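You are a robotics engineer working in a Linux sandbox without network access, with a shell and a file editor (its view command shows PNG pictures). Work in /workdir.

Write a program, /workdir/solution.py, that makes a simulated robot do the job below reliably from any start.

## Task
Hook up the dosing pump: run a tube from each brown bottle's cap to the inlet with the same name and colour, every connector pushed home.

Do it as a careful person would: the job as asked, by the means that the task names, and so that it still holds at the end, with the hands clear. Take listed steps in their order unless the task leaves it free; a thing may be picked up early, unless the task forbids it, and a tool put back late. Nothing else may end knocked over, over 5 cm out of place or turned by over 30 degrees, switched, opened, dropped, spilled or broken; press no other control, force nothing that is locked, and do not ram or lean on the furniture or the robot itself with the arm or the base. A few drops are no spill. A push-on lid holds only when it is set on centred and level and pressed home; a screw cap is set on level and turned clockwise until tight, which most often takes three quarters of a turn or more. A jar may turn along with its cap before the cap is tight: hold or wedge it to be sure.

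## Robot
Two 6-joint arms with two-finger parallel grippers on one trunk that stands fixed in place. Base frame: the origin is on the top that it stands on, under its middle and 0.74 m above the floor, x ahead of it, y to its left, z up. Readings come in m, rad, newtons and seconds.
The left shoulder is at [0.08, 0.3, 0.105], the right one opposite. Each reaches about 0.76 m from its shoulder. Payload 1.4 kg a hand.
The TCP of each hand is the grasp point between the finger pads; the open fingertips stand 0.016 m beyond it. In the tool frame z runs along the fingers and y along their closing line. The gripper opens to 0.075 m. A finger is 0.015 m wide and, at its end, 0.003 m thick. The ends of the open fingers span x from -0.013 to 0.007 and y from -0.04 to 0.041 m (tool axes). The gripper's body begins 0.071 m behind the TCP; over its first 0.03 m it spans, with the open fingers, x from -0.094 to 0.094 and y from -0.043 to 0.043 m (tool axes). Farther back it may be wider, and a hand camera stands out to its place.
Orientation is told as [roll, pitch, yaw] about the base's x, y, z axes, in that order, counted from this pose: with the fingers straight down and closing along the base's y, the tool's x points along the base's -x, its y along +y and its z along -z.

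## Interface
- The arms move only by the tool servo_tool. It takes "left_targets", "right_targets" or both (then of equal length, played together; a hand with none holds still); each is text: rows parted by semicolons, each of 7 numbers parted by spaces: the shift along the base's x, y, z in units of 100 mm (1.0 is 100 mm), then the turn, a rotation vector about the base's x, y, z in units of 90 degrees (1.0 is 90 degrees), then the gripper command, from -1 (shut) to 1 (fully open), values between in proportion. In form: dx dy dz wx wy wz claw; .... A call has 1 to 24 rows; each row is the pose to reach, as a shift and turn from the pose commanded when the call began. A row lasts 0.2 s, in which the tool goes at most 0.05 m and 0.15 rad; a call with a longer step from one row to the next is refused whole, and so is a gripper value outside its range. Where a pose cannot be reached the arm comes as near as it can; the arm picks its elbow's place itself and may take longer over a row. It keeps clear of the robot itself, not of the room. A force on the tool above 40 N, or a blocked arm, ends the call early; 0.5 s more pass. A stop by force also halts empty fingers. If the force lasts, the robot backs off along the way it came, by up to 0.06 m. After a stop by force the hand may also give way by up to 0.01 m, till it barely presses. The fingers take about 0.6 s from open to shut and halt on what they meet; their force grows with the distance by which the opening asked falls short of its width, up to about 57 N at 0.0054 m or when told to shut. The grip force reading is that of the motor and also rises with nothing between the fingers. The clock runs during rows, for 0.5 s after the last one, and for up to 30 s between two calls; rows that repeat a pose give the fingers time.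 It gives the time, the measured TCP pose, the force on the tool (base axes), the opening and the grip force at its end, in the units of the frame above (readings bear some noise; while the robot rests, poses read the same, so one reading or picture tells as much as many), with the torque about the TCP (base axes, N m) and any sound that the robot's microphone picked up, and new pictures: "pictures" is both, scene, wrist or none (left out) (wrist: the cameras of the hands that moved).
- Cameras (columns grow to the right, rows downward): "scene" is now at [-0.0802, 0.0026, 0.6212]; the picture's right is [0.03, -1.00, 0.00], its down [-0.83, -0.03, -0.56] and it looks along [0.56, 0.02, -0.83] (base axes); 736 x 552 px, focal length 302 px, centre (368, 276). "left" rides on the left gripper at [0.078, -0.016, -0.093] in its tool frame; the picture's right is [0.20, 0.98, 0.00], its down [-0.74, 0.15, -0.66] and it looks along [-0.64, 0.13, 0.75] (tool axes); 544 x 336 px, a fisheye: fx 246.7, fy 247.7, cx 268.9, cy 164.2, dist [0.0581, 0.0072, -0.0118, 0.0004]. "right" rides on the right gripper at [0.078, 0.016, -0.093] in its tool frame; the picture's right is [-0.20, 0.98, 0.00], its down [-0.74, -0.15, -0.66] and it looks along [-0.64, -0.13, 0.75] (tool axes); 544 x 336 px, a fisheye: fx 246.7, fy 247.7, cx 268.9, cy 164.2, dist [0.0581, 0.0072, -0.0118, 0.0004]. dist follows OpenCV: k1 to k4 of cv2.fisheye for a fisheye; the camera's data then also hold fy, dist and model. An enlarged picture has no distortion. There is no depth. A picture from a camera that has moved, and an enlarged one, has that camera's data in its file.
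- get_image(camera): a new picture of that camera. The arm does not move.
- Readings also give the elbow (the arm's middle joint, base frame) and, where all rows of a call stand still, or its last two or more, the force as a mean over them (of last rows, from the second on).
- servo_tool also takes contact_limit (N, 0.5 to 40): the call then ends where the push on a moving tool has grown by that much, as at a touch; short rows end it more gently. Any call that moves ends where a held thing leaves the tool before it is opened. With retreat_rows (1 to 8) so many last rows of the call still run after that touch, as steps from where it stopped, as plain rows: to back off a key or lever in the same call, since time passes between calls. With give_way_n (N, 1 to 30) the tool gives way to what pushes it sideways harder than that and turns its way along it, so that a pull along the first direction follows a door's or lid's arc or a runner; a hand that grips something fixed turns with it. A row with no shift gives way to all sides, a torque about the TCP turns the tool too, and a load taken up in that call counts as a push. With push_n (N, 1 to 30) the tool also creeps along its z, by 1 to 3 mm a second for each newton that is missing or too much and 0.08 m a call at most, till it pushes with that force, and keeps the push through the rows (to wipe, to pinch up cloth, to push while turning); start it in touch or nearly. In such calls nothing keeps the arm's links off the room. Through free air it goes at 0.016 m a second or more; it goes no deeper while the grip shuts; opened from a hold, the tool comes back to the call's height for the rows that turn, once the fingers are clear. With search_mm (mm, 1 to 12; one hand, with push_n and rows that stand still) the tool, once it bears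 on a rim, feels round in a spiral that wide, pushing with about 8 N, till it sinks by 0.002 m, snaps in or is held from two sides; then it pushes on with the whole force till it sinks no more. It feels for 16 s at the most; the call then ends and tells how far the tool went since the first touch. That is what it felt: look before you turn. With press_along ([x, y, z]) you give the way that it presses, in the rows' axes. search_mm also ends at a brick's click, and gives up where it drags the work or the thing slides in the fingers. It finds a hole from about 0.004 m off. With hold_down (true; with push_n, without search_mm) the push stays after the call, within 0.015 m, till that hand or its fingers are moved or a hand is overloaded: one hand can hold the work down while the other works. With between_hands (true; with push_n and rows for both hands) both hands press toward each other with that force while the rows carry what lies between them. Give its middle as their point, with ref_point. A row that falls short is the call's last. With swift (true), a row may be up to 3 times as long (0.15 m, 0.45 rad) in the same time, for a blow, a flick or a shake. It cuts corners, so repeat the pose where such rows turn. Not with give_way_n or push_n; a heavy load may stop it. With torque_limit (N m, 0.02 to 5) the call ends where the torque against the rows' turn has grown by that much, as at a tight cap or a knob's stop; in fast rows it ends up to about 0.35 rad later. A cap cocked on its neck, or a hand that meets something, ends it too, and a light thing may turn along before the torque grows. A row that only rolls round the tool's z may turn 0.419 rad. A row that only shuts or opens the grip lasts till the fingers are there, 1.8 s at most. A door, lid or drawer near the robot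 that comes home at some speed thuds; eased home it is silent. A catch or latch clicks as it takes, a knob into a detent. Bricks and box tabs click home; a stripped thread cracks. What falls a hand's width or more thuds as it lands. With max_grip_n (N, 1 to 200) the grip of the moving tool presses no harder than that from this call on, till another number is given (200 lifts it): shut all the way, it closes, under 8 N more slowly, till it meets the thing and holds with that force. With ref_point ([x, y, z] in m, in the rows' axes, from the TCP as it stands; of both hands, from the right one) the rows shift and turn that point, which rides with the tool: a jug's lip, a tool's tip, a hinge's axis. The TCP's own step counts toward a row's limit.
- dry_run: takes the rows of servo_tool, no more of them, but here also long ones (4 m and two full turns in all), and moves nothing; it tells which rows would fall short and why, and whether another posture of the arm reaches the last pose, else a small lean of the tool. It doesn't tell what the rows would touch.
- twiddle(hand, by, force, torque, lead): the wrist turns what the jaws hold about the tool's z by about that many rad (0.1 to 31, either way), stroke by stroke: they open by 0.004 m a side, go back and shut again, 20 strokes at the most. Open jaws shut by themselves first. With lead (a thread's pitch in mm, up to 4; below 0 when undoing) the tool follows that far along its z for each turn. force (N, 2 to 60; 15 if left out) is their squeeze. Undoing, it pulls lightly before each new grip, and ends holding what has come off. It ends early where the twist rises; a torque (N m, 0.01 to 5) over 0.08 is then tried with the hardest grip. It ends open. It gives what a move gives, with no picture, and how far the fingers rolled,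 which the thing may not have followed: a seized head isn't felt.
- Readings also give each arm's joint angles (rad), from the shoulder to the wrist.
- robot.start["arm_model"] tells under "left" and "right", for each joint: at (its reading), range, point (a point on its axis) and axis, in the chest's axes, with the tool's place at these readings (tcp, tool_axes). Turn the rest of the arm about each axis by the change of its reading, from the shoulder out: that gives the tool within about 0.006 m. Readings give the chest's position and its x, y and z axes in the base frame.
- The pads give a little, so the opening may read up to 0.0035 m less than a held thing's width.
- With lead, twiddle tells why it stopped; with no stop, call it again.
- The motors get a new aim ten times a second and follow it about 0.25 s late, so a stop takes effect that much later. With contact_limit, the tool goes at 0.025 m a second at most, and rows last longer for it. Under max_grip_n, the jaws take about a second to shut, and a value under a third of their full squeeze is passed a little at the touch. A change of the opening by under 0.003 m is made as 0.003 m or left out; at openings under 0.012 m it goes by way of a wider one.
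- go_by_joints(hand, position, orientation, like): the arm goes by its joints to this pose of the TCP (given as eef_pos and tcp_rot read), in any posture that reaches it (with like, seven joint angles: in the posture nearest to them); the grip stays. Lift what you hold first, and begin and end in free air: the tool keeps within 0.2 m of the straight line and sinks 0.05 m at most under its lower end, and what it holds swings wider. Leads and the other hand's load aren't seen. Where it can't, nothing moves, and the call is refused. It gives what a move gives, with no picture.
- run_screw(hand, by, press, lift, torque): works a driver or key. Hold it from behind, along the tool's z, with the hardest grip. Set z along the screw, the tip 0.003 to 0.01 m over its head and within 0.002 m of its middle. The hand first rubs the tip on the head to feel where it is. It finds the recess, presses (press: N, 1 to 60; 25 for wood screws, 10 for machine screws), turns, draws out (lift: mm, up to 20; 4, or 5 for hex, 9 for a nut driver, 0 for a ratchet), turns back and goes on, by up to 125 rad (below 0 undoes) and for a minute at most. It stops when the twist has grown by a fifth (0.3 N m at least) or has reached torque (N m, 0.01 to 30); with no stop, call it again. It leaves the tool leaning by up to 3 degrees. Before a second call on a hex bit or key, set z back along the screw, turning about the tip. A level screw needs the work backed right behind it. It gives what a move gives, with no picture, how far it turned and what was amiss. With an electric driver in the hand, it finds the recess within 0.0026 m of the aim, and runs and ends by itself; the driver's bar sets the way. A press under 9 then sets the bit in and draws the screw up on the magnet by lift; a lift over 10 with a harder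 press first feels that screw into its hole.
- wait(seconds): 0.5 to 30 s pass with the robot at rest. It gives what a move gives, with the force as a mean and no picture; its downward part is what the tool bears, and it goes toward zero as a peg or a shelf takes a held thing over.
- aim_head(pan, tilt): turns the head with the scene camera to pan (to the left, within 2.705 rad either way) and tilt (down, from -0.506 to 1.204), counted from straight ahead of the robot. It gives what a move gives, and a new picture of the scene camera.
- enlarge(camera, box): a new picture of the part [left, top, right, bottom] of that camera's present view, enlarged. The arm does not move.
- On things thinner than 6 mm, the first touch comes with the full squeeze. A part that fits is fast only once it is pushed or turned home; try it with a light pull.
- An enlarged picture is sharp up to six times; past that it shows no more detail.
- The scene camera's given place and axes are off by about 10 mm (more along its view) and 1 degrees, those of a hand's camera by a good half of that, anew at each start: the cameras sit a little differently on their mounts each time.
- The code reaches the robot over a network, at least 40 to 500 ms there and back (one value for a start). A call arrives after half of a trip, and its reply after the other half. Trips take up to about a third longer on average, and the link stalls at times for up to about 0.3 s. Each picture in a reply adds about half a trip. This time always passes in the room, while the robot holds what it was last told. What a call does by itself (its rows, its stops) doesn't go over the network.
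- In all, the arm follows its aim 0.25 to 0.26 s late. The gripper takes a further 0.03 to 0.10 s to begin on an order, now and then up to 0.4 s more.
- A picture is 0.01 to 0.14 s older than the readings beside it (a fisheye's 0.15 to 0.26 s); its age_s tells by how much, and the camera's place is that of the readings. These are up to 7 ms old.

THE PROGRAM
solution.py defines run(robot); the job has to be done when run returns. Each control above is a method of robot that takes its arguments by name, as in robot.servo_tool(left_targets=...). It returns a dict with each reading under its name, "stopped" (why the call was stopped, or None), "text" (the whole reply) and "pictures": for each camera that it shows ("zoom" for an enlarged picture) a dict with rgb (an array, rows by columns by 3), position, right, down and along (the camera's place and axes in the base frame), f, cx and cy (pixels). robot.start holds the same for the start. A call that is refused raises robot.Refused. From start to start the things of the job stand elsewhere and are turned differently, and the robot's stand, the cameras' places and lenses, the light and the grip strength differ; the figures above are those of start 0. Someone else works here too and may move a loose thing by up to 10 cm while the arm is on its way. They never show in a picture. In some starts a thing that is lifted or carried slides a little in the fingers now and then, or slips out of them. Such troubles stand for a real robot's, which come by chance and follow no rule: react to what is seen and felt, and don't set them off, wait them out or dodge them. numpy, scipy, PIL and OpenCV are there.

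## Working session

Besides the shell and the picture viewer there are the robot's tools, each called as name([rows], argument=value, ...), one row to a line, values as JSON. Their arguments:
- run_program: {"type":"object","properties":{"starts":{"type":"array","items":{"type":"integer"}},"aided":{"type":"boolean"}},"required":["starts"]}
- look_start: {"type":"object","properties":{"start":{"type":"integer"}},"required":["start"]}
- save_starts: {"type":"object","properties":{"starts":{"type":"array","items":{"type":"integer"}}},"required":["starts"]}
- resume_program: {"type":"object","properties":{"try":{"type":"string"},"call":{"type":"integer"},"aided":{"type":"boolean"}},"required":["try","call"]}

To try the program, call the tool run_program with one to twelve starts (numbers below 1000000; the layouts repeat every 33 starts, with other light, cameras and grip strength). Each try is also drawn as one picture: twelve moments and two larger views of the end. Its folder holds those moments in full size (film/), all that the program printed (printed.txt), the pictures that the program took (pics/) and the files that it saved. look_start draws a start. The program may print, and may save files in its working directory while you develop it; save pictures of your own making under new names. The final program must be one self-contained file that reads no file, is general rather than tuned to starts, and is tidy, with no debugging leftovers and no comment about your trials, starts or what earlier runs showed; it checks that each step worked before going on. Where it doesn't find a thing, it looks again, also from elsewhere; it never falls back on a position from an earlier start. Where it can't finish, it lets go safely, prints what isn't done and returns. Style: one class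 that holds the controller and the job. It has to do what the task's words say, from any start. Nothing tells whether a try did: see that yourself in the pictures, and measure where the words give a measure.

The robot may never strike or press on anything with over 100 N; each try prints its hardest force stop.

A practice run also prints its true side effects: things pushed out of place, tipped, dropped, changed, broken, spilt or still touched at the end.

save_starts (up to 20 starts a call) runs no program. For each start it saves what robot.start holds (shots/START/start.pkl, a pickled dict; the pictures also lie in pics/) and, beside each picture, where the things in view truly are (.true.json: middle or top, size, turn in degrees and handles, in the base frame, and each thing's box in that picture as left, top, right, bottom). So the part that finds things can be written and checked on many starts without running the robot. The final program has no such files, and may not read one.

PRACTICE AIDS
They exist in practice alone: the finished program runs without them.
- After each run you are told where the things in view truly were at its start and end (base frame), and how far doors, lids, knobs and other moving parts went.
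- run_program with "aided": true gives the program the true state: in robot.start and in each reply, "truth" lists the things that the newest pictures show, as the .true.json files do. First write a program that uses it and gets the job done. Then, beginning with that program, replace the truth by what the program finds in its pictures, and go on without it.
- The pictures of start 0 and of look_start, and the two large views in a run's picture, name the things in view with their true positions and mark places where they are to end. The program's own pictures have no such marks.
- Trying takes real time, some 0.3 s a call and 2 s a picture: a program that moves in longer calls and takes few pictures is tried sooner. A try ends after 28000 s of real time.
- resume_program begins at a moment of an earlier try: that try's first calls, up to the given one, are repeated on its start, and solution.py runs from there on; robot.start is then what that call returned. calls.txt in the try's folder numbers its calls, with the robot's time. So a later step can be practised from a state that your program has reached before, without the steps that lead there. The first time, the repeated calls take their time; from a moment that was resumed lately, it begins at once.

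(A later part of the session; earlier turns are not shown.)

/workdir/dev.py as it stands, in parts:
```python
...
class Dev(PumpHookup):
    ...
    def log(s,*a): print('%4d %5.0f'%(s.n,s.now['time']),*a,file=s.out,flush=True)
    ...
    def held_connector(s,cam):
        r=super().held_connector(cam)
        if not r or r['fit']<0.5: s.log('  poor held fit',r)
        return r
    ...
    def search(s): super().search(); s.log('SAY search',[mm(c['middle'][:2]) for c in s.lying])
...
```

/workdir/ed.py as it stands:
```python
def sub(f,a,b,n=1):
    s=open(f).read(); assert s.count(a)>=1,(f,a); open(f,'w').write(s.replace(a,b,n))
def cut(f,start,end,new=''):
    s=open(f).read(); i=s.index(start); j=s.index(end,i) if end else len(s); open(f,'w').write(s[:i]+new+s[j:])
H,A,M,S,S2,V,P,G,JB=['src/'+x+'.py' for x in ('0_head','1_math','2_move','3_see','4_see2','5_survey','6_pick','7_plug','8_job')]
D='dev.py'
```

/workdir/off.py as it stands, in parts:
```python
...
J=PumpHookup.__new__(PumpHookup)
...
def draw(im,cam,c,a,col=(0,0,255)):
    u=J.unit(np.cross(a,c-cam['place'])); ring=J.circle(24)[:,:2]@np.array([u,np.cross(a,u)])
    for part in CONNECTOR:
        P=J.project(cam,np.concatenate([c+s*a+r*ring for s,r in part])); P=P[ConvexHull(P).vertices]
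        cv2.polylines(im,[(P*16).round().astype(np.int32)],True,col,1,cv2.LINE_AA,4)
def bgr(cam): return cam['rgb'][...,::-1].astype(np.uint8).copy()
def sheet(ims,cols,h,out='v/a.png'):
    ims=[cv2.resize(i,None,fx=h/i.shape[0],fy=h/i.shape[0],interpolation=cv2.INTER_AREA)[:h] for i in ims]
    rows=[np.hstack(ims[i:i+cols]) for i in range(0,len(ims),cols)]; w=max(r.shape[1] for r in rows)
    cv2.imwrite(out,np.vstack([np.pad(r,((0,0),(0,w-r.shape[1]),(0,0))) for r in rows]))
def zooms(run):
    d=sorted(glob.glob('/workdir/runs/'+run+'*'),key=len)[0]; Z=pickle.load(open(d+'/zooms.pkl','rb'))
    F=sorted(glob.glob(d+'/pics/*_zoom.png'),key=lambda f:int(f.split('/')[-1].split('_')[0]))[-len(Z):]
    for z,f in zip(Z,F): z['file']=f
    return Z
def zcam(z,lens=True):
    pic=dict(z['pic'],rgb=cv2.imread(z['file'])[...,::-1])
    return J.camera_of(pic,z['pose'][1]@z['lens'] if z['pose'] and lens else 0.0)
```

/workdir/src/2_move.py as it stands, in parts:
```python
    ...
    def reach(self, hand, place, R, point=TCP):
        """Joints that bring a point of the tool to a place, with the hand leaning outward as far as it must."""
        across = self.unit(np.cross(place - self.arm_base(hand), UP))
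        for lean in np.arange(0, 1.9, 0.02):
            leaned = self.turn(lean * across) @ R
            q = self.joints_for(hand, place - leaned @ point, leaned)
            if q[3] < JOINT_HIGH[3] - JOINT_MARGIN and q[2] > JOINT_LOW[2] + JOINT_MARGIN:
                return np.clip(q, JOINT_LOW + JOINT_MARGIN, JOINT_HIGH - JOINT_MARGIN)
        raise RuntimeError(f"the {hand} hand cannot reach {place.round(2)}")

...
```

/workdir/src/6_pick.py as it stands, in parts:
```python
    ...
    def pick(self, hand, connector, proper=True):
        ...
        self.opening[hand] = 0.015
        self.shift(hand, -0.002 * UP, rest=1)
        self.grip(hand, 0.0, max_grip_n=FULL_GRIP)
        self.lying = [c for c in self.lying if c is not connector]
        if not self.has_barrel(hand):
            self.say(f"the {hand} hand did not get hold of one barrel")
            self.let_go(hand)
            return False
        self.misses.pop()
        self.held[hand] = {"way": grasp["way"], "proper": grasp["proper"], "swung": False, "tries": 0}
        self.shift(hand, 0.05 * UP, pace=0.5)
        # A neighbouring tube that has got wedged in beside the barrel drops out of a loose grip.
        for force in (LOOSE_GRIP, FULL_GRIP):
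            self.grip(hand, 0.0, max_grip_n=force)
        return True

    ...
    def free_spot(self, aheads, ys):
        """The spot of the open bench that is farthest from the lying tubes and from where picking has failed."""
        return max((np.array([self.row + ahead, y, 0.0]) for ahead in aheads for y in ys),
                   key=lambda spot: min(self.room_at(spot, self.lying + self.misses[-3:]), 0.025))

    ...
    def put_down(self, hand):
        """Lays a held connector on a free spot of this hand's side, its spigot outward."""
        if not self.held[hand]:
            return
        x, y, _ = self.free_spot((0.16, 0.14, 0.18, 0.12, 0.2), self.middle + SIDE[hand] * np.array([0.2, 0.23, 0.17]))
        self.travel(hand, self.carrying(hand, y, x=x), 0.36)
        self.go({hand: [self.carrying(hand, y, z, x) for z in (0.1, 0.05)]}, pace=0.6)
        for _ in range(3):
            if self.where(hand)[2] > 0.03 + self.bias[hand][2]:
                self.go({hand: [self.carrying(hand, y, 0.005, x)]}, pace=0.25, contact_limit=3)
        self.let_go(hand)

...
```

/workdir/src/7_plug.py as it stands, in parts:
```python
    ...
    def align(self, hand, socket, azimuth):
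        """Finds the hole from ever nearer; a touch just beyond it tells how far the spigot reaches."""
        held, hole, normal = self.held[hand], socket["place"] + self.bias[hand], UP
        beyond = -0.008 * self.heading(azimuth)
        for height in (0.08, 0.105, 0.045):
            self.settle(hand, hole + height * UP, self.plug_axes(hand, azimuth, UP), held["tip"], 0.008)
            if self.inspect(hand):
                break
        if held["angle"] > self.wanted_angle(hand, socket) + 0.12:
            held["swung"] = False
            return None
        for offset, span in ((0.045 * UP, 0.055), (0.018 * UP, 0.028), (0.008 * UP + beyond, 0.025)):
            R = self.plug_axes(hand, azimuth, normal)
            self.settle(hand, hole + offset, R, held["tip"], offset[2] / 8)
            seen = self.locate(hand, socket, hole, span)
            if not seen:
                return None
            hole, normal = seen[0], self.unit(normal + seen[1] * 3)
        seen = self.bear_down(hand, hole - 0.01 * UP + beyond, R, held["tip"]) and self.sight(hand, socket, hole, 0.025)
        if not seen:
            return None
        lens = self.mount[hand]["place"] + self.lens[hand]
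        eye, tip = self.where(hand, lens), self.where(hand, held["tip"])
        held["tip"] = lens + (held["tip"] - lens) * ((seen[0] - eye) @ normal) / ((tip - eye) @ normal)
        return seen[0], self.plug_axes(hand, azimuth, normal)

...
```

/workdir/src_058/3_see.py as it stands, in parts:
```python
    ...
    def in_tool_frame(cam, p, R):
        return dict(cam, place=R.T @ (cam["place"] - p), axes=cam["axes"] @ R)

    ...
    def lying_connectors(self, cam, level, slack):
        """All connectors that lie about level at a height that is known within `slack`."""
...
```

```bash
cd /workdir && cat dev.py | sed -n 1,175p; cat > fi.py <<'EOF'
import sys,glob,re
for run in sys.argv[1:]:
    for d in sorted(glob.glob(f'runs/{run}_start*')):
        fresh={}; out=[]
        for l in open(d+'/log.txt'):
            m=re.search(r'pick (left|right)',l)
            if m: fresh[m[1]]=[None]; cur=m[1]
            m=re.search(r'closing; apex off \((.*?)\) z (\S+)',l)
            if m: fresh[cur]=[float(m[2])]
            m=re.search(r"inspect (left|right) True \('\((\S+) (\S+) (\S+)\)', (\S+),",l)
            if m and m[1] in fresh:
                z=fresh.pop(m[1])[0]
                out.append(f"{m[1][0]}{z:.0f}[{float(m[2]):.0f},{float(m[4]):.0f} {float(m[5]):.0f}]")
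        print(d[5:],' '.join(out))
EOF
python3 fi.py 058 062
```

```text
# ================= development wrapper =================
import pickle, traceback, base64, time
np.set_printoptions(precision=4,suppress=True,linewidth=200)
ZOOMS=[]
WATCH=False
STATE=None
STOP_AFTER=None
def r1(x,n=1): return float(round(x,n))
def mm(v): return '('+' '.join('%.1f'%(x*1e3) for x in v)+')'
class Dev(PumpHookup):
    n=0; truth=None; steps=0; depth=0
    def log(s,*a): print('%4d %5.0f'%(s.n,s.now['time']),*a,file=s.out,flush=True)
    def say(s,m): s.log('SAY',m); print(m)
    def call(s,control,**k):
        r=super().call(control,**k)
        s.n+=1
        if control=='enlarge':
            h=k['camera']; ZOOMS.append(dict(n=s.n,h=h,pose=None if h=='scene' else s.pose(h),lens=s.lens.get(h),width=s.now.get(h+'_width'),caller=[f.name for f in traceback.extract_stack() if f.name in ('sight','inspect','pick','survey','calibrate_lens','find_sockets','follow_pump','search','open_sockets')][-1:],pic={a:b for a,b in r['pictures']['zoom'].items() if a!='rgb'},truth=r.get('truth')))
            pickle.dump(ZOOMS,open('zooms.pkl','wb'))
        if r.get('truth'): s.truth=r['truth']
        if r.get('stopped') and 'as much as was asked' not in r['stopped']: s.log('STOP',r['stopped'][:140])
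        for l in r['text'].splitlines():
            if l.startswith('heard') or 'short' in l or 'first touch' in l: s.log('   TXT',l.replace('hand out of reach, approached as far as the arm can','').replace('(1 is at the shoulder)','')[:150])
        if control=='servo_tool':
            f=[np.linalg.norm(s.force(h)) for h in HANDS]; w=[x.name for x in traceback.extract_stack()]
            if max(f)>6 and not {'press','swing'}&set(w): s.log('   FORCE',s.force('left'),s.force('right'),[x for x in w if x not in('call','play','go','run','step','hook_up','<module>','shift') and x[0]!='_' and 'run_' not in x][-3:])
        return r
    def tc(s,place):
        C=[t for t in s.truth or [] if t['name']=='tube connector']
        if not C: return ''
        t=min(C,key=lambda t:np.linalg.norm(np.array(t['centre'])-place)); return 'true %s yaw %s tilt %s'%(mm(t['centre']),t['yaw'],t['tilt'])
    def survey(s,*a):
        m=super().survey(*a); s.log('survey',' '.join('%s%s%d/%.1f'%('*' if any(c is x for x in m) else '',mm(c['middle'][:2]),np.degrees(np.arctan2(c['axis'][1],c['axis'][0])),c['fit']) for c in s.lying)); return m
    def sight(s,hand,socket,guess,span):
        r=super().sight(hand,socket,guess,span); s.log('  sight',hand,socket['kind'],'guess',mm(guess),r and (mm(r[0]-guess),np.degrees(r[1][:2]).round(1).tolist())); return r
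    def inspect(s,hand):
        r=super().inspect(hand); h=s.held[hand]; s.log('  inspect',hand,r,r and (mm(h['middle']),r1(np.degrees(h['angle'])),r1(np.degrees(h['axis'][1])),r1(h['fit'],2)),'w',s.now[hand+'_width']); return r
    def held_connector(s,cam):
        r=super().held_connector(cam)
        if not r or r['fit']<0.5: s.log('  poor held fit',r)
        return r
    def pick(s,hand,c,proper=True):
        g=s.best_grasp(hand,c,proper); s.log('pick',hand,mm(c['middle']),proper,'score %.4f open %.3f roll %.2f'%(g['score'],g['opening'],g['axes'][2,1]))
        r=super().pick(hand,c,proper); s.log('  ->',r,'w',s.now[hand+'_width']); return r
    def grasp_pose(s,c,g):
        s.gp=super().grasp_pose(c,g); return s.gp
    def grip(s,hand,opening,**k):
        if k.get('max_grip_n')==200 and not opening and not s.held[hand]: s.log('  closing; apex off',mm(s.where(hand,FINGER_APEX)-s.gp[0]),'z %.1f'%((s.where(hand,FINGER_APEX)[2]-s.bias[hand][2])*1e3),'F',s.force(hand))
        super().grip(hand,opening,**k)
        if k.get('max_grip_n')==200 and not opening and not 0.008<s.now[hand+'_width']<0.0128:
            s.log('  bad width',s.now[hand+'_width'],s.now[hand+'_finger_force']); s.hand_view(hand,s.where(hand,FINGER_APEX),0.03)
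    def rocked(s,a,d):
        h=s.swinging; s.log('    rocked %.0f'%np.degrees(a),mm(d),'F',s.force(h),'w',s.now[h+'_width'])
        if WATCH:
            k=dict(s.held[h]); s.inspect(h); s.held[h].update(k)
    def swing(s,hand,spot,angle):
        s.log('swing',hand,round(np.degrees(angle)),mm(spot)); s.swinging=hand
        try: super().swing(hand,spot,angle)
        finally: s.swinging=None
    def feel_edge(s,hand,point,level,k):
        n=s.n; a=s.where(hand,point); r=super().feel_edge(hand,point,level,k); s.log('    felt' if r is not None else 'SAY not feel',s.n-n,'from',mm(a-level*UP),'to',mm(s.where(hand,point)-level*UP),'level %.1f'%(level*1e3),'F',s.force(hand)); return r
    def press(s,hand,aim,R,force):
        r=super().press(hand,aim,R,force)
        if s.held[hand]: s.log('    press %.0f'%force,'tip',mm(s.where(hand,s.held[hand]['tip'])-s.hole),'F',s.force(hand),'rot',np.degrees(s.turn_of(s.pose(hand)[1]@R.T)).round(1))
        return r
    def bear_down(s,hand,place,R,point):
        a=s.where(hand,point); r=super().bear_down(hand,place,R,point); s.log('    bear_down',r,'from',mm(a-place),'to',mm(s.where(hand,point)-place),'F',s.force(hand)); return r
    def align(s,hand,socket,az):
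        r=super().align(hand,socket,az); h=s.held[hand]
        if r: s.hole=r[0]; s.log('  aligned; tip moved',mm(h['tip']-h['middle']-SPIGOT_TIP*h['axis']),'tip-hole',mm(s.where(hand,h['tip'])-r[0]),'q',s.joints(hand).round(2),s.tc(r[0]))
        return r
    def locate(s,hand,socket,hole,span):
        r=super().locate(hand,socket,hole,span)
        if r: s.spotted=r[0]
        if r and span<0.026: s.log('    tip-hole',mm(s.where(hand,s.held[hand]['tip'])-r[0]),s.tc(hole))
        return r
    def push_home(s,hand,R):
        s.hole=s.where(hand,s.held[hand]['tip']); s.log('    on hole',mm(s.hole-s.spotted),'F',s.force(hand)); return super().push_home(hand,R)
    def insert(s,*a):
        r=super().insert(*a); s.log('  insert',r); return r
    def plug_azimuth(s,hand,socket):
        r=super().plug_azimuth(hand,socket); s.log('plug',hand,socket['kind'],mm(socket['place']),'az',r and round(np.degrees(r))); return r
    def lay_out(s,hand):
        r=super().lay_out(hand); s.log('lay_out',hand,mm(r[:2])); return r
    def search(s): super().search(); s.log('SAY search',[mm(c['middle'][:2]) for c in s.lying])
    def open_sockets(s):
        r=super().open_sockets(); w=[mm(c['place']) for c in r if c['plugged']]; s.log('SAY open' if w else 'open',w,len(r)); return r
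    def follow_pump(s):
        a=[x['place'] for x in s.sockets[4:]]; super().follow_pump(); d=np.array([x['place'] for x in s.sockets[4:]])-a
        P=[(t['centre'],t['yaw']) for t in s.truth or [] if 'pump' in t['name']]
        s.log('SAY pump moved' if abs(d).max()>0.004 else '  pump',mm(d[0][:2]),mm(d[3][:2]),P)
    def set_on(s,hand,spot,R):
        s.trace=[]; s.tr=(hand,spot); r=super().set_on(hand,spot,R); s.log('    set_on',r,len(s.trace),' '.join(s.trace[-24:])); s.tr=None; return r
    def go(s,goals,**k):
        r=super().go(goals,**k)
        if getattr(s,'tr',None) and s.held[s.tr[0]]: s.trace.append('%.1f,%.1f,%.0f'%tuple(1e3*(s.where(s.tr[0],s.held[s.tr[0]]['tip'])-s.tr[1])))
        return r
    def put_down(s,hand):
        if s.held[hand]: s.log('put_down',hand)
        super().put_down(hand)
    def share_a_tube(s):
        s.sharing=True; r=super().share_a_tube(); s.sharing=False; s.log('share',r); return r
    def shift(s,hand,step,**k):
        r=super().shift(hand,step,**k)
        if getattr(s,'sharing',0) and 'contact_limit' in k: s.log('  span %.3f'%np.linalg.norm(s.where('left')-s.where('right')),s.force('left'),s.force('right'))
        return r
    def find_edge(s,hand):
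        super().find_edge(hand); s.log('edge',hand,round(s.edge[hand],4),'bias',mm(s.bias[hand]),'lens',mm(s.lens[hand]))
    def prepare(s):
        if STATE: return
        super().prepare(); s.log('pairs',[(mm(c['place']),mm(i['place']),round(np.degrees(c['hue']))) for c,i in s.pairs])
    def step(s,ends,pair):
        d={k:v for k,v in s.__dict__.items() if k not in('robot','now','out','truth')}
        small=lambda c:dict(c,rgb=np.broadcast_to(np.zeros(1,np.uint8),c['rgb'].shape).shape)
        d['mount']={h:small(c) for h,c in s.mount.items()}; d['head']=small(s.head)
        pickle.dump(d,open('state_%d.pkl'%s.n,'wb')); s.log('--- step',s.steps)
        if s.now['time']>2600: raise KeyboardInterrupt
        if STOP_AFTER is not None and s.steps>=STOP_AFTER: raise KeyboardInterrupt
        s.steps+=1; s.tr=None; s.sharing=False
        super().step(ends,pair)
def run(robot):
    if STATE:
        s=Dev.__new__(Dev); s.__dict__.update(pickle.loads(base64.b64decode(STATE))); s.robot=robot; s.now=robot.start
        for c in list(s.mount.values())+[s.head]: c['rgb']=np.zeros(c['rgb'],np.uint8)
    else: s=Dev(robot)
    s.out=open('log.txt','w')
    try: s.run()
    except KeyboardInterrupt: print('stopped early')
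    except Exception: s.log(traceback.format_exc()); print('CRASH')
058_start33 l-4[3,13 56] r5[4,13 59] r8[0,14 58] l-5[6,14 62] l-2[4,12 57] r8[2,13 58] r8[1,14 58] l-2[5,13 57]
058_start34 
058_start35 l3[2,14 59] r5[3,15 59] r7[4,17 59] l-2[9,14 58] l1[6,13 64] r6[0,14 58] r4[3,15 59] l2[4,13 63] l5[6,14 64]
058_start36 l4[2,14 60] r7[2,14 58] r7[0,14 57] l4[3,14 60] l4[5,14 60] l2[2,14 59] r6[2,14 58] r6[5,12 58] l3[5,14 60] l2[2,14 59] l1[4,13 62] l3[2,15 54] l1[3,13 55] l3[4,14 52]
058_start37 l0[2,15 57] r1[2,14 59] r0[7,14 58] l-1[5,12 60] l0[4,13 61] r2[2,14 60] r2[3,13 60] l1[4,12 59]
058_start38 l-1[3,15 57] r-2[6,13 59] r-1[2,13 64] l-0[4,15 58] l-1[2,14 57] r-0[2,14 58] r-4[4,13 59] l0[2,14 58]
058_start39 l-0[4,14 57] r-6[4,13 62] r-5[4,13 62] l-1[4,13 57] l-2[7,14 58] r-2[3,15 55] r-6[5,12 62] l-1[4,14 56]
058_start40 l8[3,14 59] r4[2,14 58] r6[1,17 58] l7[4,14 59] l8[5,14 60] r4[2,17 58]
058_start41 l5[4,14 58] l4[4,14 60] r-3[6,12 63] r1[1,16 58] l6[4,14 58] l5[3,14 58] r-4[4,12 62] r-3[2,12 59] l0[5,14 60] l2[5,13 53]
058_start43 l12[2,14 60] r6[4,14 58] r8[1,14 57] l10[0,14 59] l10[1,14 60] l10[2,14 60] r7[0,14 57] r9[3,11 57] l-3[7,14 57]
058_start51 l10[0,14 58] r1[2,13 65] r7[-0,15 58] l6[4,11 58] l8[-1,13 57] r2[4,13 59] r3[2,14 64] l6[1,13 58]
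058_start52 l8[0,14 58] r-0[1,14 58] r1[2,14 58] l4[2,14 58] l4[0,14 58] r3[3,14 58] r4[2,14 58] l4[6,14 60]
062_start34 l2[6,13 59] r-1[4,14 60] r-1[3,14 58] l2[2,13 58] l3[3,13 58] r1[3,13 59] r-1[3,14 58] l3[1,14 58]
062_start42 l2[4,13 61] r1[4,14 59] r1[4,12 64] l4[2,14 59] l3[3,13 59] r1[3,13 64] r1[4,12 58] l2[2,14 59]
062_start44 l3[1,14 58] r5[4,12 64] r2[6,14 58] l2[2,14 58] l-0[4,14 59] r4[3,13 65] r5[6,12 60] l2[2,13 58]
062_start45 l12[0,15 61] r1[2,13 56] r4[1,14 56] l10[-6,14 58] l11[-7,16 49] l12[-9,16 73] l10[-7,15 49] l12[-8,15 48] l11[-11,14 68] l12[-7,16 48] l9[-1,14 60] r3[2,14 57] r0[2,12 56] l10[1,14 61]
062_start46 l-1[3,14 58] r0[2,14 56] r-3[5,13 57] l4[1,15 58] l1[7,13 61] r-3[3,14 58] r-2[2,14 59] l2[2,14 58]
062_start47 l6[3,12 56] r2[4,12 60] r3[4,12 61] l2[1,14 56] l5[4,11 56] r3[2,14 59] r3[3,12 60] l6[1,13 55]
062_start48 l4[2,14 58] r-6[8,13 60] r-0[4,15 56] l1[4,14 58] l2[4,14 58] r-4[5,13 57] r-4[4,13 57] l1[6,12 58]
062_start49 l1[2,14 56] r7[4,14 58] r10[-0,14 57] l-0[2,14 61] l-0[4,13 56] r6[3,13 58] r6[1,13 57] l-0[5,13 56]
062_start50 l3[6,12 58] r5[-0,15 59] r2[4,12 59] l1[4,12 57] l2[2,13 61] r4[0,14 60] r1[4,14 60] l2[3,12 57]
062_start53 l2[4,14 61] r4[2,13 58] r6[3,14 58] l1[5,14 63] l2[4,13 63] r6[3,13 58] r2[1,14 58] l1[4,15 62]
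062_start54 l4[2,14 59] r5[-1,13 55] r6[2,12 56] l3[6,13 62] l4[4,14 60] r6[3,13 56] r7[3,13 56] l2[5,14 60]
062_start55 l2[2,14 58] r10[4,13 59] r11[1,14 58] l1[5,14 61] l0[2,14 58] r10[3,14 59] r11[3,14 59] l3[4,14 59]
```

```bash
cd /workdir && ls runs/062_start45/pics | grep png | sed -n 1,200p | tr '\n' ' ' | cut -c1-1500; echo; cat insp.py; sed -n 384,409p runs/062_start45/calls.txt | cut -c1-200
```

```text
000_left.png 000_right.png 000_scene.png 003_scene.png 004_zoom.png 005_zoom.png 006_zoom.png 007_zoom.png 011_zoom.png 013_zoom.png 016_zoom.png 017_zoom.png 049_zoom.png 052_zoom.png 053_zoom.png 082_zoom.png 083_zoom.png 084_zoom.png 089_zoom.png 091_zoom.png 093_zoom.png 1005_zoom.png 1007_zoom.png 1009_zoom.png 1011_zoom.png 1014_zoom.png 1018_zoom.png 1035_zoom.png 1036_zoom.png 1037_zoom.png 1038_zoom.png 1039_zoom.png 1040_zoom.png 1044_zoom.png 1046_zoom.png 1048_zoom.png 1064_zoom.png 1067_zoom.png 1071_zoom.png 1073_zoom.png 1088_zoom.png 1107_zoom.png 1128_zoom.png 1132_zoom.png 113_zoom.png 1152_zoom.png 1153_zoom.png 1159_zoom.png 1161_zoom.png 1164_zoom.png 1168_zoom.png 1171_zoom.png 1175_zoom.png 117_zoom.png 119_zoom.png 1200_zoom.png 1202_zoom.png 1204_zoom.png 1206_zoom.png 1209_zoom.png 1213_zoom.png 121_zoom.png 1227_zoom.png 1228_zoom.png 1229_zoom.png 140_zoom.png 161_zoom.png 166_zoom.png 187_zoom.png 204_zoom.png 205_zoom.png 212_zoom.png 214_zoom.png 217_zoom.png 220_zoom.png 223_zoom.png 228_zoom.png 280_zoom.png 282_zoom.png 284_zoom.png 286_zoom.png 289_zoom.png 292_zoom.png 307_zoom.png 308_zoom.png 309_zoom.png 310_zoom.png 311_zoom.png 312_zoom.png 316_zoom.png 319_zoom.png 321_zoom.png 337_zoom.png 340_zoom.png 344_zoom.png 346_zoom.png 365_zoom.png 384_zoom.png 388_zoom.png 410_zoom.png 412_zoom.png 431_zoom.png 435_zoom.png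 438_zoom.png 441_zoom.png 456_zoom.png 476_zoom.png 478_zoom.png 496_zoom.png 500_zoom.png 505_zoom.png 507_zoom.png 5

# insp.py cols height run:n ...  sheet of inspect pictures with fits
from off import *
import sys
ims=[]
for a in sys.argv[3:]:
    r,ns=a.split(':'); Z=zooms(r)
    for z in Z:
        if str(z['n']) not in ns.split(','): continue
        cam=zcam(z); im=bgr(cam); cam=J.in_tool_frame(cam,*z['pose']); f=J.held_connector(cam)
        if f: draw(im,cam,f['middle'],f['axis']); print(r,z['n'],(f['middle']*1e3).round(1),np.degrees(np.arctan2(f['axis'][0],f['axis'][2])).round(1),round(f['fit'],2))
        cv2.putText(im,'%s %d %s'%(r[9:],z['n'],z['h']),(5,30),0,1,(0,0,255),2); ims.append(im)
sheet(ims,int(sys.argv[1]),int(sys.argv[2]))
384 573.5 s enlarge
385 579.3 s servo_tool
386 580.3 s servo_tool
387 581.4 s servo_tool
388 581.5 s enlarge
389 582.9 s servo_tool
390 583.9 s servo_tool
391 584.1 s enlarge
392 585.4 s servo_tool
393 586.4 s servo_tool
394 586.5 s enlarge
395 587.8 s servo_tool
396 589.4 s servo_tool
397 591.1 s servo_tool
398 592.5 s servo_tool
399 594.0 s servo_tool
400 596.0 s servo_tool
401 597.2 s servo_tool
402 598.8 s servo_tool
403 601.1 s servo_tool
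404 605.9 s servo_tool
405 606.9 s servo_tool
406 611.8 s servo_tool
407 613.8 s servo_tool
408 613.9 s enlarge
409 615.7 s servo_tool
```

```bash
cd /workdir && cat off.py | head -50; cat > pk.py <<'EOF'
# pk.py run n,n,... : pick pictures with fits
from off import *
import sys
ims=[]
r=sys.argv[1]; Z=zooms(r)
for z in Z:
    if str(z['n']) not in sys.argv[2].split(','): continue
    cam=zcam(z); im=bgr(cam)
    if z['caller']==['inspect']:
        cam=J.in_tool_frame(cam,*z['pose']); f=J.held_connector(cam)
        if f: draw(im,cam,f['middle'],f['axis'])
    else:
        for c in J.lying_connectors(cam,0.014,0.005):
            draw(im,cam,c['middle'],c['axis']); p,R=z['pose']; print(z['n'],(c['middle']*1e3).round(1),c['axis'].round(2),round(c['fit'],2),'tool',(R.T@(c['middle']-p)*1e3).round(1))
    cv2.putText(im,'%d %s'%(z['n'],z['h']),(5,30),0,1,(0,0,255),2); ims.append(im)
sheet(ims,4,360)
EOF
python3 pk.py 062_start45 388,391,394,408,451,454,457,472,449,452,455,456,458
```

```text
import pickle,glob,cv2,numpy as np,time
np.set_printoptions(precision=4,suppress=True,linewidth=170)
G={}
exec(''.join(open(f).read() for f in sorted(glob.glob('/workdir/src/[0-8]*.py'))),G); globals().update(G)
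J=PumpHookup.__new__(PumpHookup)
def load(f):
    L=pickle.load(open(f,'rb'))
    for e in L:
        e['pic']['rgb']=cv2.imdecode(e['pic']['png'],1); e['cam']=J.camera_of(e['pic'])
        e['C']=[(np.array(t['centre']),t['yaw'],t['tilt']) for t in (e['truth'] or []) if t['name']=='tube connector']
    return L
def draw(im,cam,c,a,col=(0,0,255)):
    u=J.unit(np.cross(a,c-cam['place'])); ring=J.circle(24)[:,:2]@np.array([u,np.cross(a,u)])
    for part in CONNECTOR:
        P=J.project(cam,np.concatenate([c+s*a+r*ring for s,r in part])); P=P[ConvexHull(P).vertices]
        cv2.polylines(im,[(P*16).round().astype(np.int32)],True,col,1,cv2.LINE_AA,4)
def bgr(cam): return cam['rgb'][...,::-1].astype(np.uint8).copy()
def sheet(ims,cols,h,out='v/a.png'):
    ims=[cv2.resize(i,None,fx=h/i.shape[0],fy=h/i.shape[0],interpolation=cv2.INTER_AREA)[:h] for i in ims]
    rows=[np.hstack(ims[i:i+cols]) for i in range(0,len(ims),cols)]; w=max(r.shape[1] for r in rows)
    cv2.imwrite(out,np.vstack([np.pad(r,((0,0),(0,w-r.shape[1]),(0,0))) for r in rows]))
def zooms(run):
    d=sorted(glob.glob('/workdir/runs/'+run+'*'),key=len)[0]; Z=pickle.load(open(d+'/zooms.pkl','rb'))
    F=sorted(glob.glob(d+'/pics/*_zoom.png'),key=lambda f:int(f.split('/')[-1].split('_')[0]))[-len(Z):]
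    for z,f in zip(Z,F): z['file']=f
    return Z
def zcam(z,lens=True):
    pic=dict(z['pic'],rgb=cv2.imread(z['file'])[...,::-1])
    return J.camera_of(pic,z['pose'][1]@z['lens'] if z['pose'] and lens else 0.0)
388 [340.1 121.8  15.6] [0.26 0.97 0.  ] 0.92 tool [-24.5   0.2  64.2]
391 [340.5 121.6  18. ] [ 0.26  0.96 -0.09] 0.97 tool [-8.3  0.9 37.9]
394 [340.3 121.   16.9] [ 0.27  0.96 -0.09] 0.96 tool [-4.6  0.4 29.2]
455 [347.8 122.5  18.1] [0.3  0.95 0.01] 0.9 tool [-8.9 -1.1 37. ]
457 [347.6 121.9  17.8] [0.3  0.96 0.01] 0.9 tool [-6.8  1.7 29. ]
```

View /workdir/v/a.png

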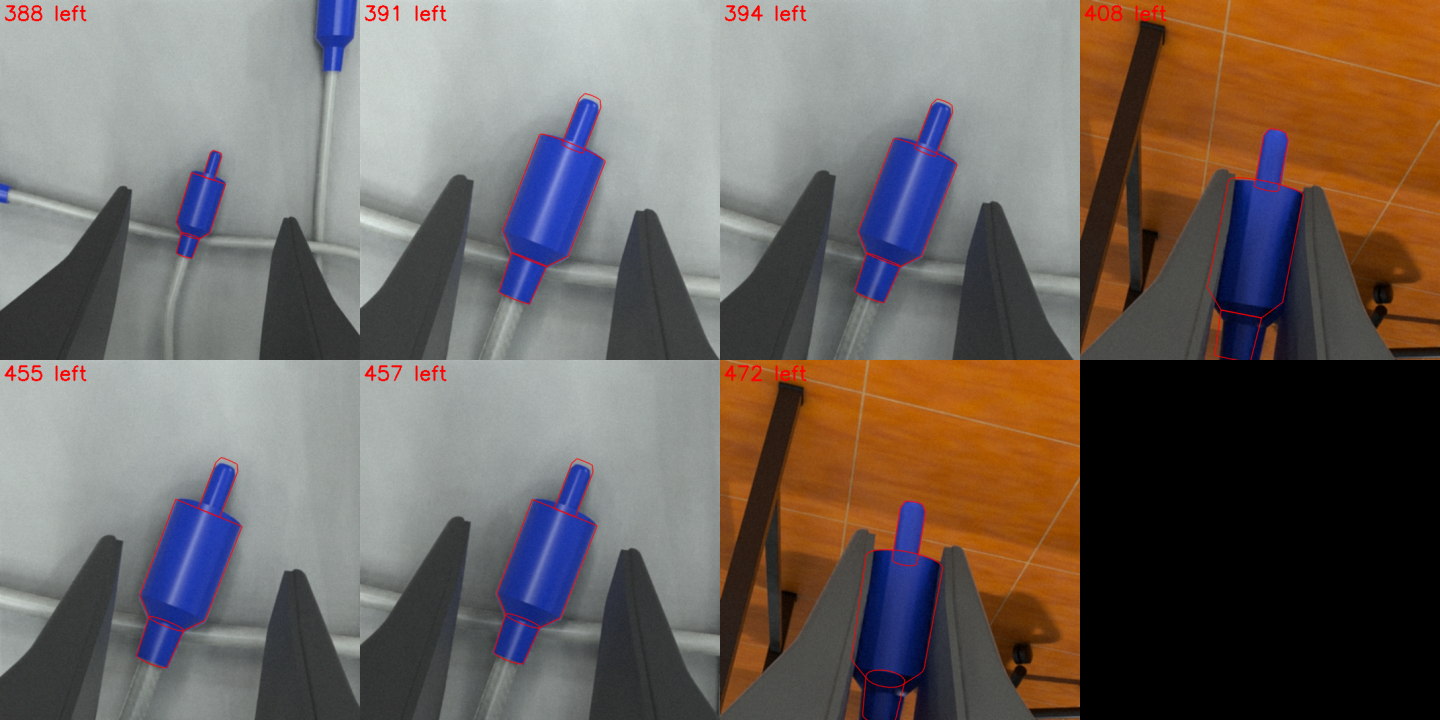

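```bash
cd /workdir && cp -r src src_062 && python3 - <<'EOF'
from ed import *
sub(P,'''        self.misses.pop()
        self.held[hand] = {"way": grasp["way"], "proper": grasp["proper"], "swung": False, "tries": 0}
''','''        self.held[hand] = {"way": grasp["way"], "proper": grasp["proper"], "swung": False, "tries": 0,
                           "origin": self.misses.pop()}
''')
sub(P,'''            return
        x, y, _ = self.free_spot((0.16,''','''            return
        self.misses.append(self.held[hand]["origin"])
        x, y, _ = self.free_spot((0.16,''')
sub(G,'''        for height in (0.08, 0.105, 0.045):
''','''        for height in (0.08, 0.105, 0.045) if socket["kind"] == "inlet" else (0.045, 0.035):
''')
sub(M,'''raise RuntimeError(f"the {hand} hand cannot reach''','''raise InterruptedError(f"the {hand} hand cannot reach''')
EOF
python3 mk.py && cat src/5_survey.py
```

```text
built 1474
    # ---------------------------------------------------------------- surveying

    @staticmethod
    def hue_gap(a, b):
        return abs((a["hue"] - b["hue"] + np.pi) % (2 * np.pi) - np.pi)

    def find_sockets(self):
        """Finds the four caps and the four inlets, and pairs them by their colours."""
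        for pan, tilt in ((0.0, 1.0), (0.1, 1.1), (-0.1, 0.9), (0.0, 1.2)):
            self.head = self.camera_of(self.call("aim_head", pan=pan, tilt=tilt)["pictures"]["scene"])
            seen = []
            for cam in map(self.head_view, (0.24, -0.2)):
                seen += [dict(s, place=self.on_level(cam, s["pixel"], SOCKET_HEIGHT[s["kind"]]), plugged=False, tried=[])
                         for s in self.sockets_in(cam, 0.09)]
            found = {"cap": [], "inlet": []}
            for socket in sorted(seen, key=lambda s: -s["score"]):
                same = found[socket["kind"]]
                if len(same) < 4 and all(np.linalg.norm(socket["place"] - s["place"]) > 0.02 for s in same):
                    same.append(socket)
            caps, inlets = (sorted(found[kind], key=lambda s: -s["place"][1]) for kind in ("cap", "inlet"))
            if len(caps) + len(inlets) < 8 or np.ptp([s["place"][0] for s in caps + inlets]) > 0.06:
                continue
            gaps = np.array([[self.hue_gap(cap, inlet) for inlet in inlets] for cap in caps])
            match = linear_sum_assignment(gaps)
            if gaps[match].max() < 0.35:
                self.sockets = caps + inlets
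                self.pairs = [(caps[i], inlets[k]) for i, k in zip(*match)]
                return
        raise RuntimeError("the caps and the inlets were not all found")

    def follow_pump(self):
        """Keeps up with the pump, which stands loose: moves the inlets as one body to where the head sees them."""
        inlets = [s for s in self.sockets if s["kind"] == "inlet"]
        cam = self.head_view(np.mean([s["place"][1] for s in inlets]))
        spots = [(s["place"], self.spot(cam, s, s["place"], 0.12)) for s in inlets]
        spots = np.array([[complex(*place[:2]) for place in pair] for pair in spots if pair[1] is not None])
        for count in range(len(spots), 1, -1):
            for chosen in combinations(spots, count):
                old, new = np.transpose(chosen)
                turn = np.exp(1j * np.angle(np.vdot(old - old.mean(), new - new.mean())))
                if np.abs(turn * (old - old.mean()) + new.mean() - new).max() < 0.003:
                    for inlet in inlets:
                        place = turn * (complex(*inlet["place"][:2]) - old.mean()) + new.mean()
                        inlet["place"] = np.array([place.real, place.imag, inlet["place"][2]])
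                    return self.map_bench()
        return self.map_bench()

    def map_bench(self):
        """Sets up what the hands keep clear of, as (middle, direction, half sizes, rounding, top)."""
        caps, inlets = (np.array([s["place"] * FLAT for s in self.sockets if s["kind"] == kind])
                        for kind in ("cap", "inlet"))
        self.row, self.middle, _ = caps.mean(0)
        across = self.unit(inlets[0] - inlets[-1])
        front = np.cross(across, UP)
        self.obstacles = [(inlets.mean(0) + 0.007 * front, across, (0.108, 0.05), 0.0, 0.079),
                          (inlets.mean(0) + 0.04 * front, across, (0.098, 0.035), 0.0, 0.062)]
        for rack, outer, side in ((caps[:2], caps[0], 1), (caps[2:], caps[3], -1)):
            self.obstacles.append((rack.mean(0), LEFT, (0.087, RACK_HALF_DEPTH), 0.0, 0.03))
            self.obstacles.append((outer + side * 0.447 * LEFT, LEFT, (0.3, 0.5), 0.0, 0.1))
        for cap in caps:
            self.obstacles += [(cap, LEFT, (0.0, 0.0), 0.032, 0.075), (cap, LEFT, (0.0, 0.0), 0.02, 0.104)]
        self.obstacles += [(s["place"], LEFT, (0.0, 0.0), BARREL_RADIUS, s["place"][2] + 0.03)
                           for s in self.sockets if s["plugged"]]

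    def survey(self, sides=(1, -1)):
        """Notes where connectors lie on these sides; returns those that lie where none lay before."""
        seen, kept = [], self.lying
        ys = [self.middle + 0.22 * side - 0.03 for side in sides]
        for cam in map(self.head_view, ys):
            plugs = self.project(cam, np.array([s["place"] + 0.005 * UP for s in self.sockets]))
            for connector in self.lying_connectors(cam, BARREL_RADIUS, 0.0005):
                pixel = self.project(cam, connector["middle"])
                if (connector["fit"] > 0.4 and np.linalg.norm(plugs - pixel, axis=1).min() > 0.035 * cam["f"]
                        and self.nearest(seen, connector["middle"])[1] > 0.008):
                    seen.append(connector)
        moved = [c for c in seen if self.nearest(kept, c["middle"])[1] > 0.008 and c["fit"] > 0.5]
        self.lying = seen + [c for c in kept if min(abs(c["middle"][1] - y) for y in ys) > 0.24
                             and self.nearest(seen, c["middle"])[1] > 0.008]
        return moved

    def search(self):
        """Looks with the hands' cameras for connectors that the bottles and the pump hide from the head."""
        for hand in HANDS:
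            for aside in (0.34, 0.22, 0.1):
                place = np.array([self.row + 0.16, self.middle + aside * SIDE[hand], TRAVEL_HEIGHT])
                self.travel(hand, self.upright(hand, place, SIDE[hand] * LEFT))
                cam = self.hand_view(hand, place * FLAT - [0.06, 0.07 * SIDE[hand], 0.0], 0.13)
                for connector in self.lying_connectors(cam, BARREL_RADIUS + self.bias[hand][2], 0.003):
                    middle = connector["middle"] - self.bias[hand]
                    if connector["fit"] > 0.6 and middle[2] < 0.02 and self.nearest(self.lying, middle)[1] > 0.025:
                        self.lying.append(dict(connector, middle=middle * FLAT + BARREL_RADIUS * UP))
        self.park(HANDS)

    def open_sockets(self):
        """The sockets whose holes the head sees."""
        holes = [self.on_level(cam, s["pixel"], SOCKET_HEIGHT[s["kind"]])
                 for cam in map(self.head_view, (0.24, -0.2)) for s in self.sockets_in(cam, 0.09) if s["score"] > 0.5]
        return [s for s in self.sockets if any(np.linalg.norm(hole - s["place"]) < 0.02 for hole in holes)]

    @staticmethod
    def nearest(connectors, place):
        """The connector nearest to a place in plan, and how far off it is."""
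        gaps = [np.linalg.norm((c["middle"] - place)[:2]) for c in connectors]
        return (connectors[int(np.argmin(gaps))], min(gaps)) if gaps else (None, np.inf)

    @staticmethod
    def room_at(place, connectors):
        """How far a place is, in plan, from these connectors and from the tubes that run on behind them."""
        gaps = [np.linalg.norm((c["middle"] + np.clip((place - c["middle"]) @ c["axis"], back, front) * c["axis"]
                                - place)[:2]) - radius
                for c in connectors for back, front, radius in ((-0.008, 0.012, BARREL_RADIUS), (-0.26, 0.0, 0.002))]
        return min(gaps, default=1.0)

    def calibrate_lens(self, hand):
        for ahead, aside in ((0.16, 0.15), (0.18, 0.12), (0.14, 0.2), (0.17, 0.08), (0.19, 0.18)):
            place = np.array([self.row + ahead, self.middle + aside * SIDE[hand], 0.07])
            self.go({hand: [self.upright(hand, place + z * UP, SIDE[hand] * LEFT) for z in (0.05, 0.0)]}, rest=1)
            cam = self.hand_view(hand, self.where(hand, FINGER_CORNER), 0.056)
            shift = self.lens_shift(cam, *self.pose(hand), self.now[hand + "_width"])
            if shift is not None:
                self.lens[hand] = shift
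                return
        raise RuntimeError(f"the {hand} hand's camera does not show its fingertips")

    def sight(self, hand, socket, guess, span):
        """The hole of a socket and its axis, as this hand sees them near the guess."""
        cam = self.hand_view(hand, guess, span)
        place = self.spot(cam, socket, guess, span)
        hole = place is not None and self.fit_socket(cam, socket, place)
        return hole if hole and abs(hole[0][2] - guess[2]) < 0.4 * span and hole[1][2] > 0.98 else None

    def calibrate_reach(self, hand):
        """Ties this hand's readings to the head's map: the bottles by its own camera, the bench by touch."""
        caps = [s for s in self.sockets if s["kind"] == "cap" and (s["place"][1] - self.middle) * SIDE[hand] > 0]
        gap = np.mean([s["place"] for s in caps], 0)
        self.opening[hand] = 0.0
        for offset in ((0.04, 0.0, 0.055), (0.03, 0.015, 0.07), (0.06, -0.015, 0.05)):
            self.go({hand: [self.upright(hand, gap + [0.12, 0.0, 0.05], -AHEAD),
                            self.upright(hand, gap + offset, -AHEAD)]}, rest=1)
            holes = [self.sight(hand, s, s["place"], 0.055) for s in caps]
            if all(holes):
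                break
        else:
            raise RuntimeError(f"the {hand} hand does not see its bottles")
        self.bias[hand] = np.mean([hole[0] for hole in holes], 0) - gap
        spots = [gap * FLAT + [x, y, 0.0] for x in np.arange(0.14, 0.2, 0.011) for y in (0.0, -0.02, 0.02)]
        spots.sort(key=lambda spot: -min(self.room_at(spot, self.lying), 0.02))
        spots = spots[0], next(s for s in spots if abs(s[0] - spots[0][0]) > 0.01)
        self.go({hand: [self.upright(hand, spots[0] + self.bias[hand] + 0.14 * UP, -AHEAD)]})
        heights = []
        for spot in spots:
            self.go({hand: [self.upright(hand, spot + self.bias[hand] + 0.04 * UP, -AHEAD)]})
            if self.shift(hand, -0.045 * UP, pace=0.25, contact_limit=3):
                heights.append(self.where(hand, FINGER_APEX)[2])
            self.shift(hand, 0.025 * UP)
        if not heights:
            raise RuntimeError(f"the {hand} hand does not feel the bench")
        self.bias[hand][2] = min(heights)

    def find_edge(self, hand):
        """Feels how far ahead of the bottles the bench ends."""
        for ahead in (0.31, 0.35, 0.39):
            place = np.array([self.row + ahead, self.middle + 0.26 * SIDE[hand], 0.0]) + self.bias[hand]
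            self.go({hand: [self.reach(hand, place + 0.035 * UP, EDGE_AXES, FINGER_CORNER)]})
            if not self.bear_down(hand, place - 0.012 * UP, EDGE_AXES, FINGER_CORNER):
                if self.feel_edge(hand, FINGER_CORNER, place[2] - 0.015, 18) is None:
                    break
                x, _, z = self.where(hand, FINGER_CORNER) - self.bias[hand]
                self.edge[hand] = x + 0.45 * z - self.row
                self.shift(hand, np.array([0.025, 0.0, 0.03]))
                return
        raise RuntimeError(f"the {hand} hand does not find the bench's edge")
```

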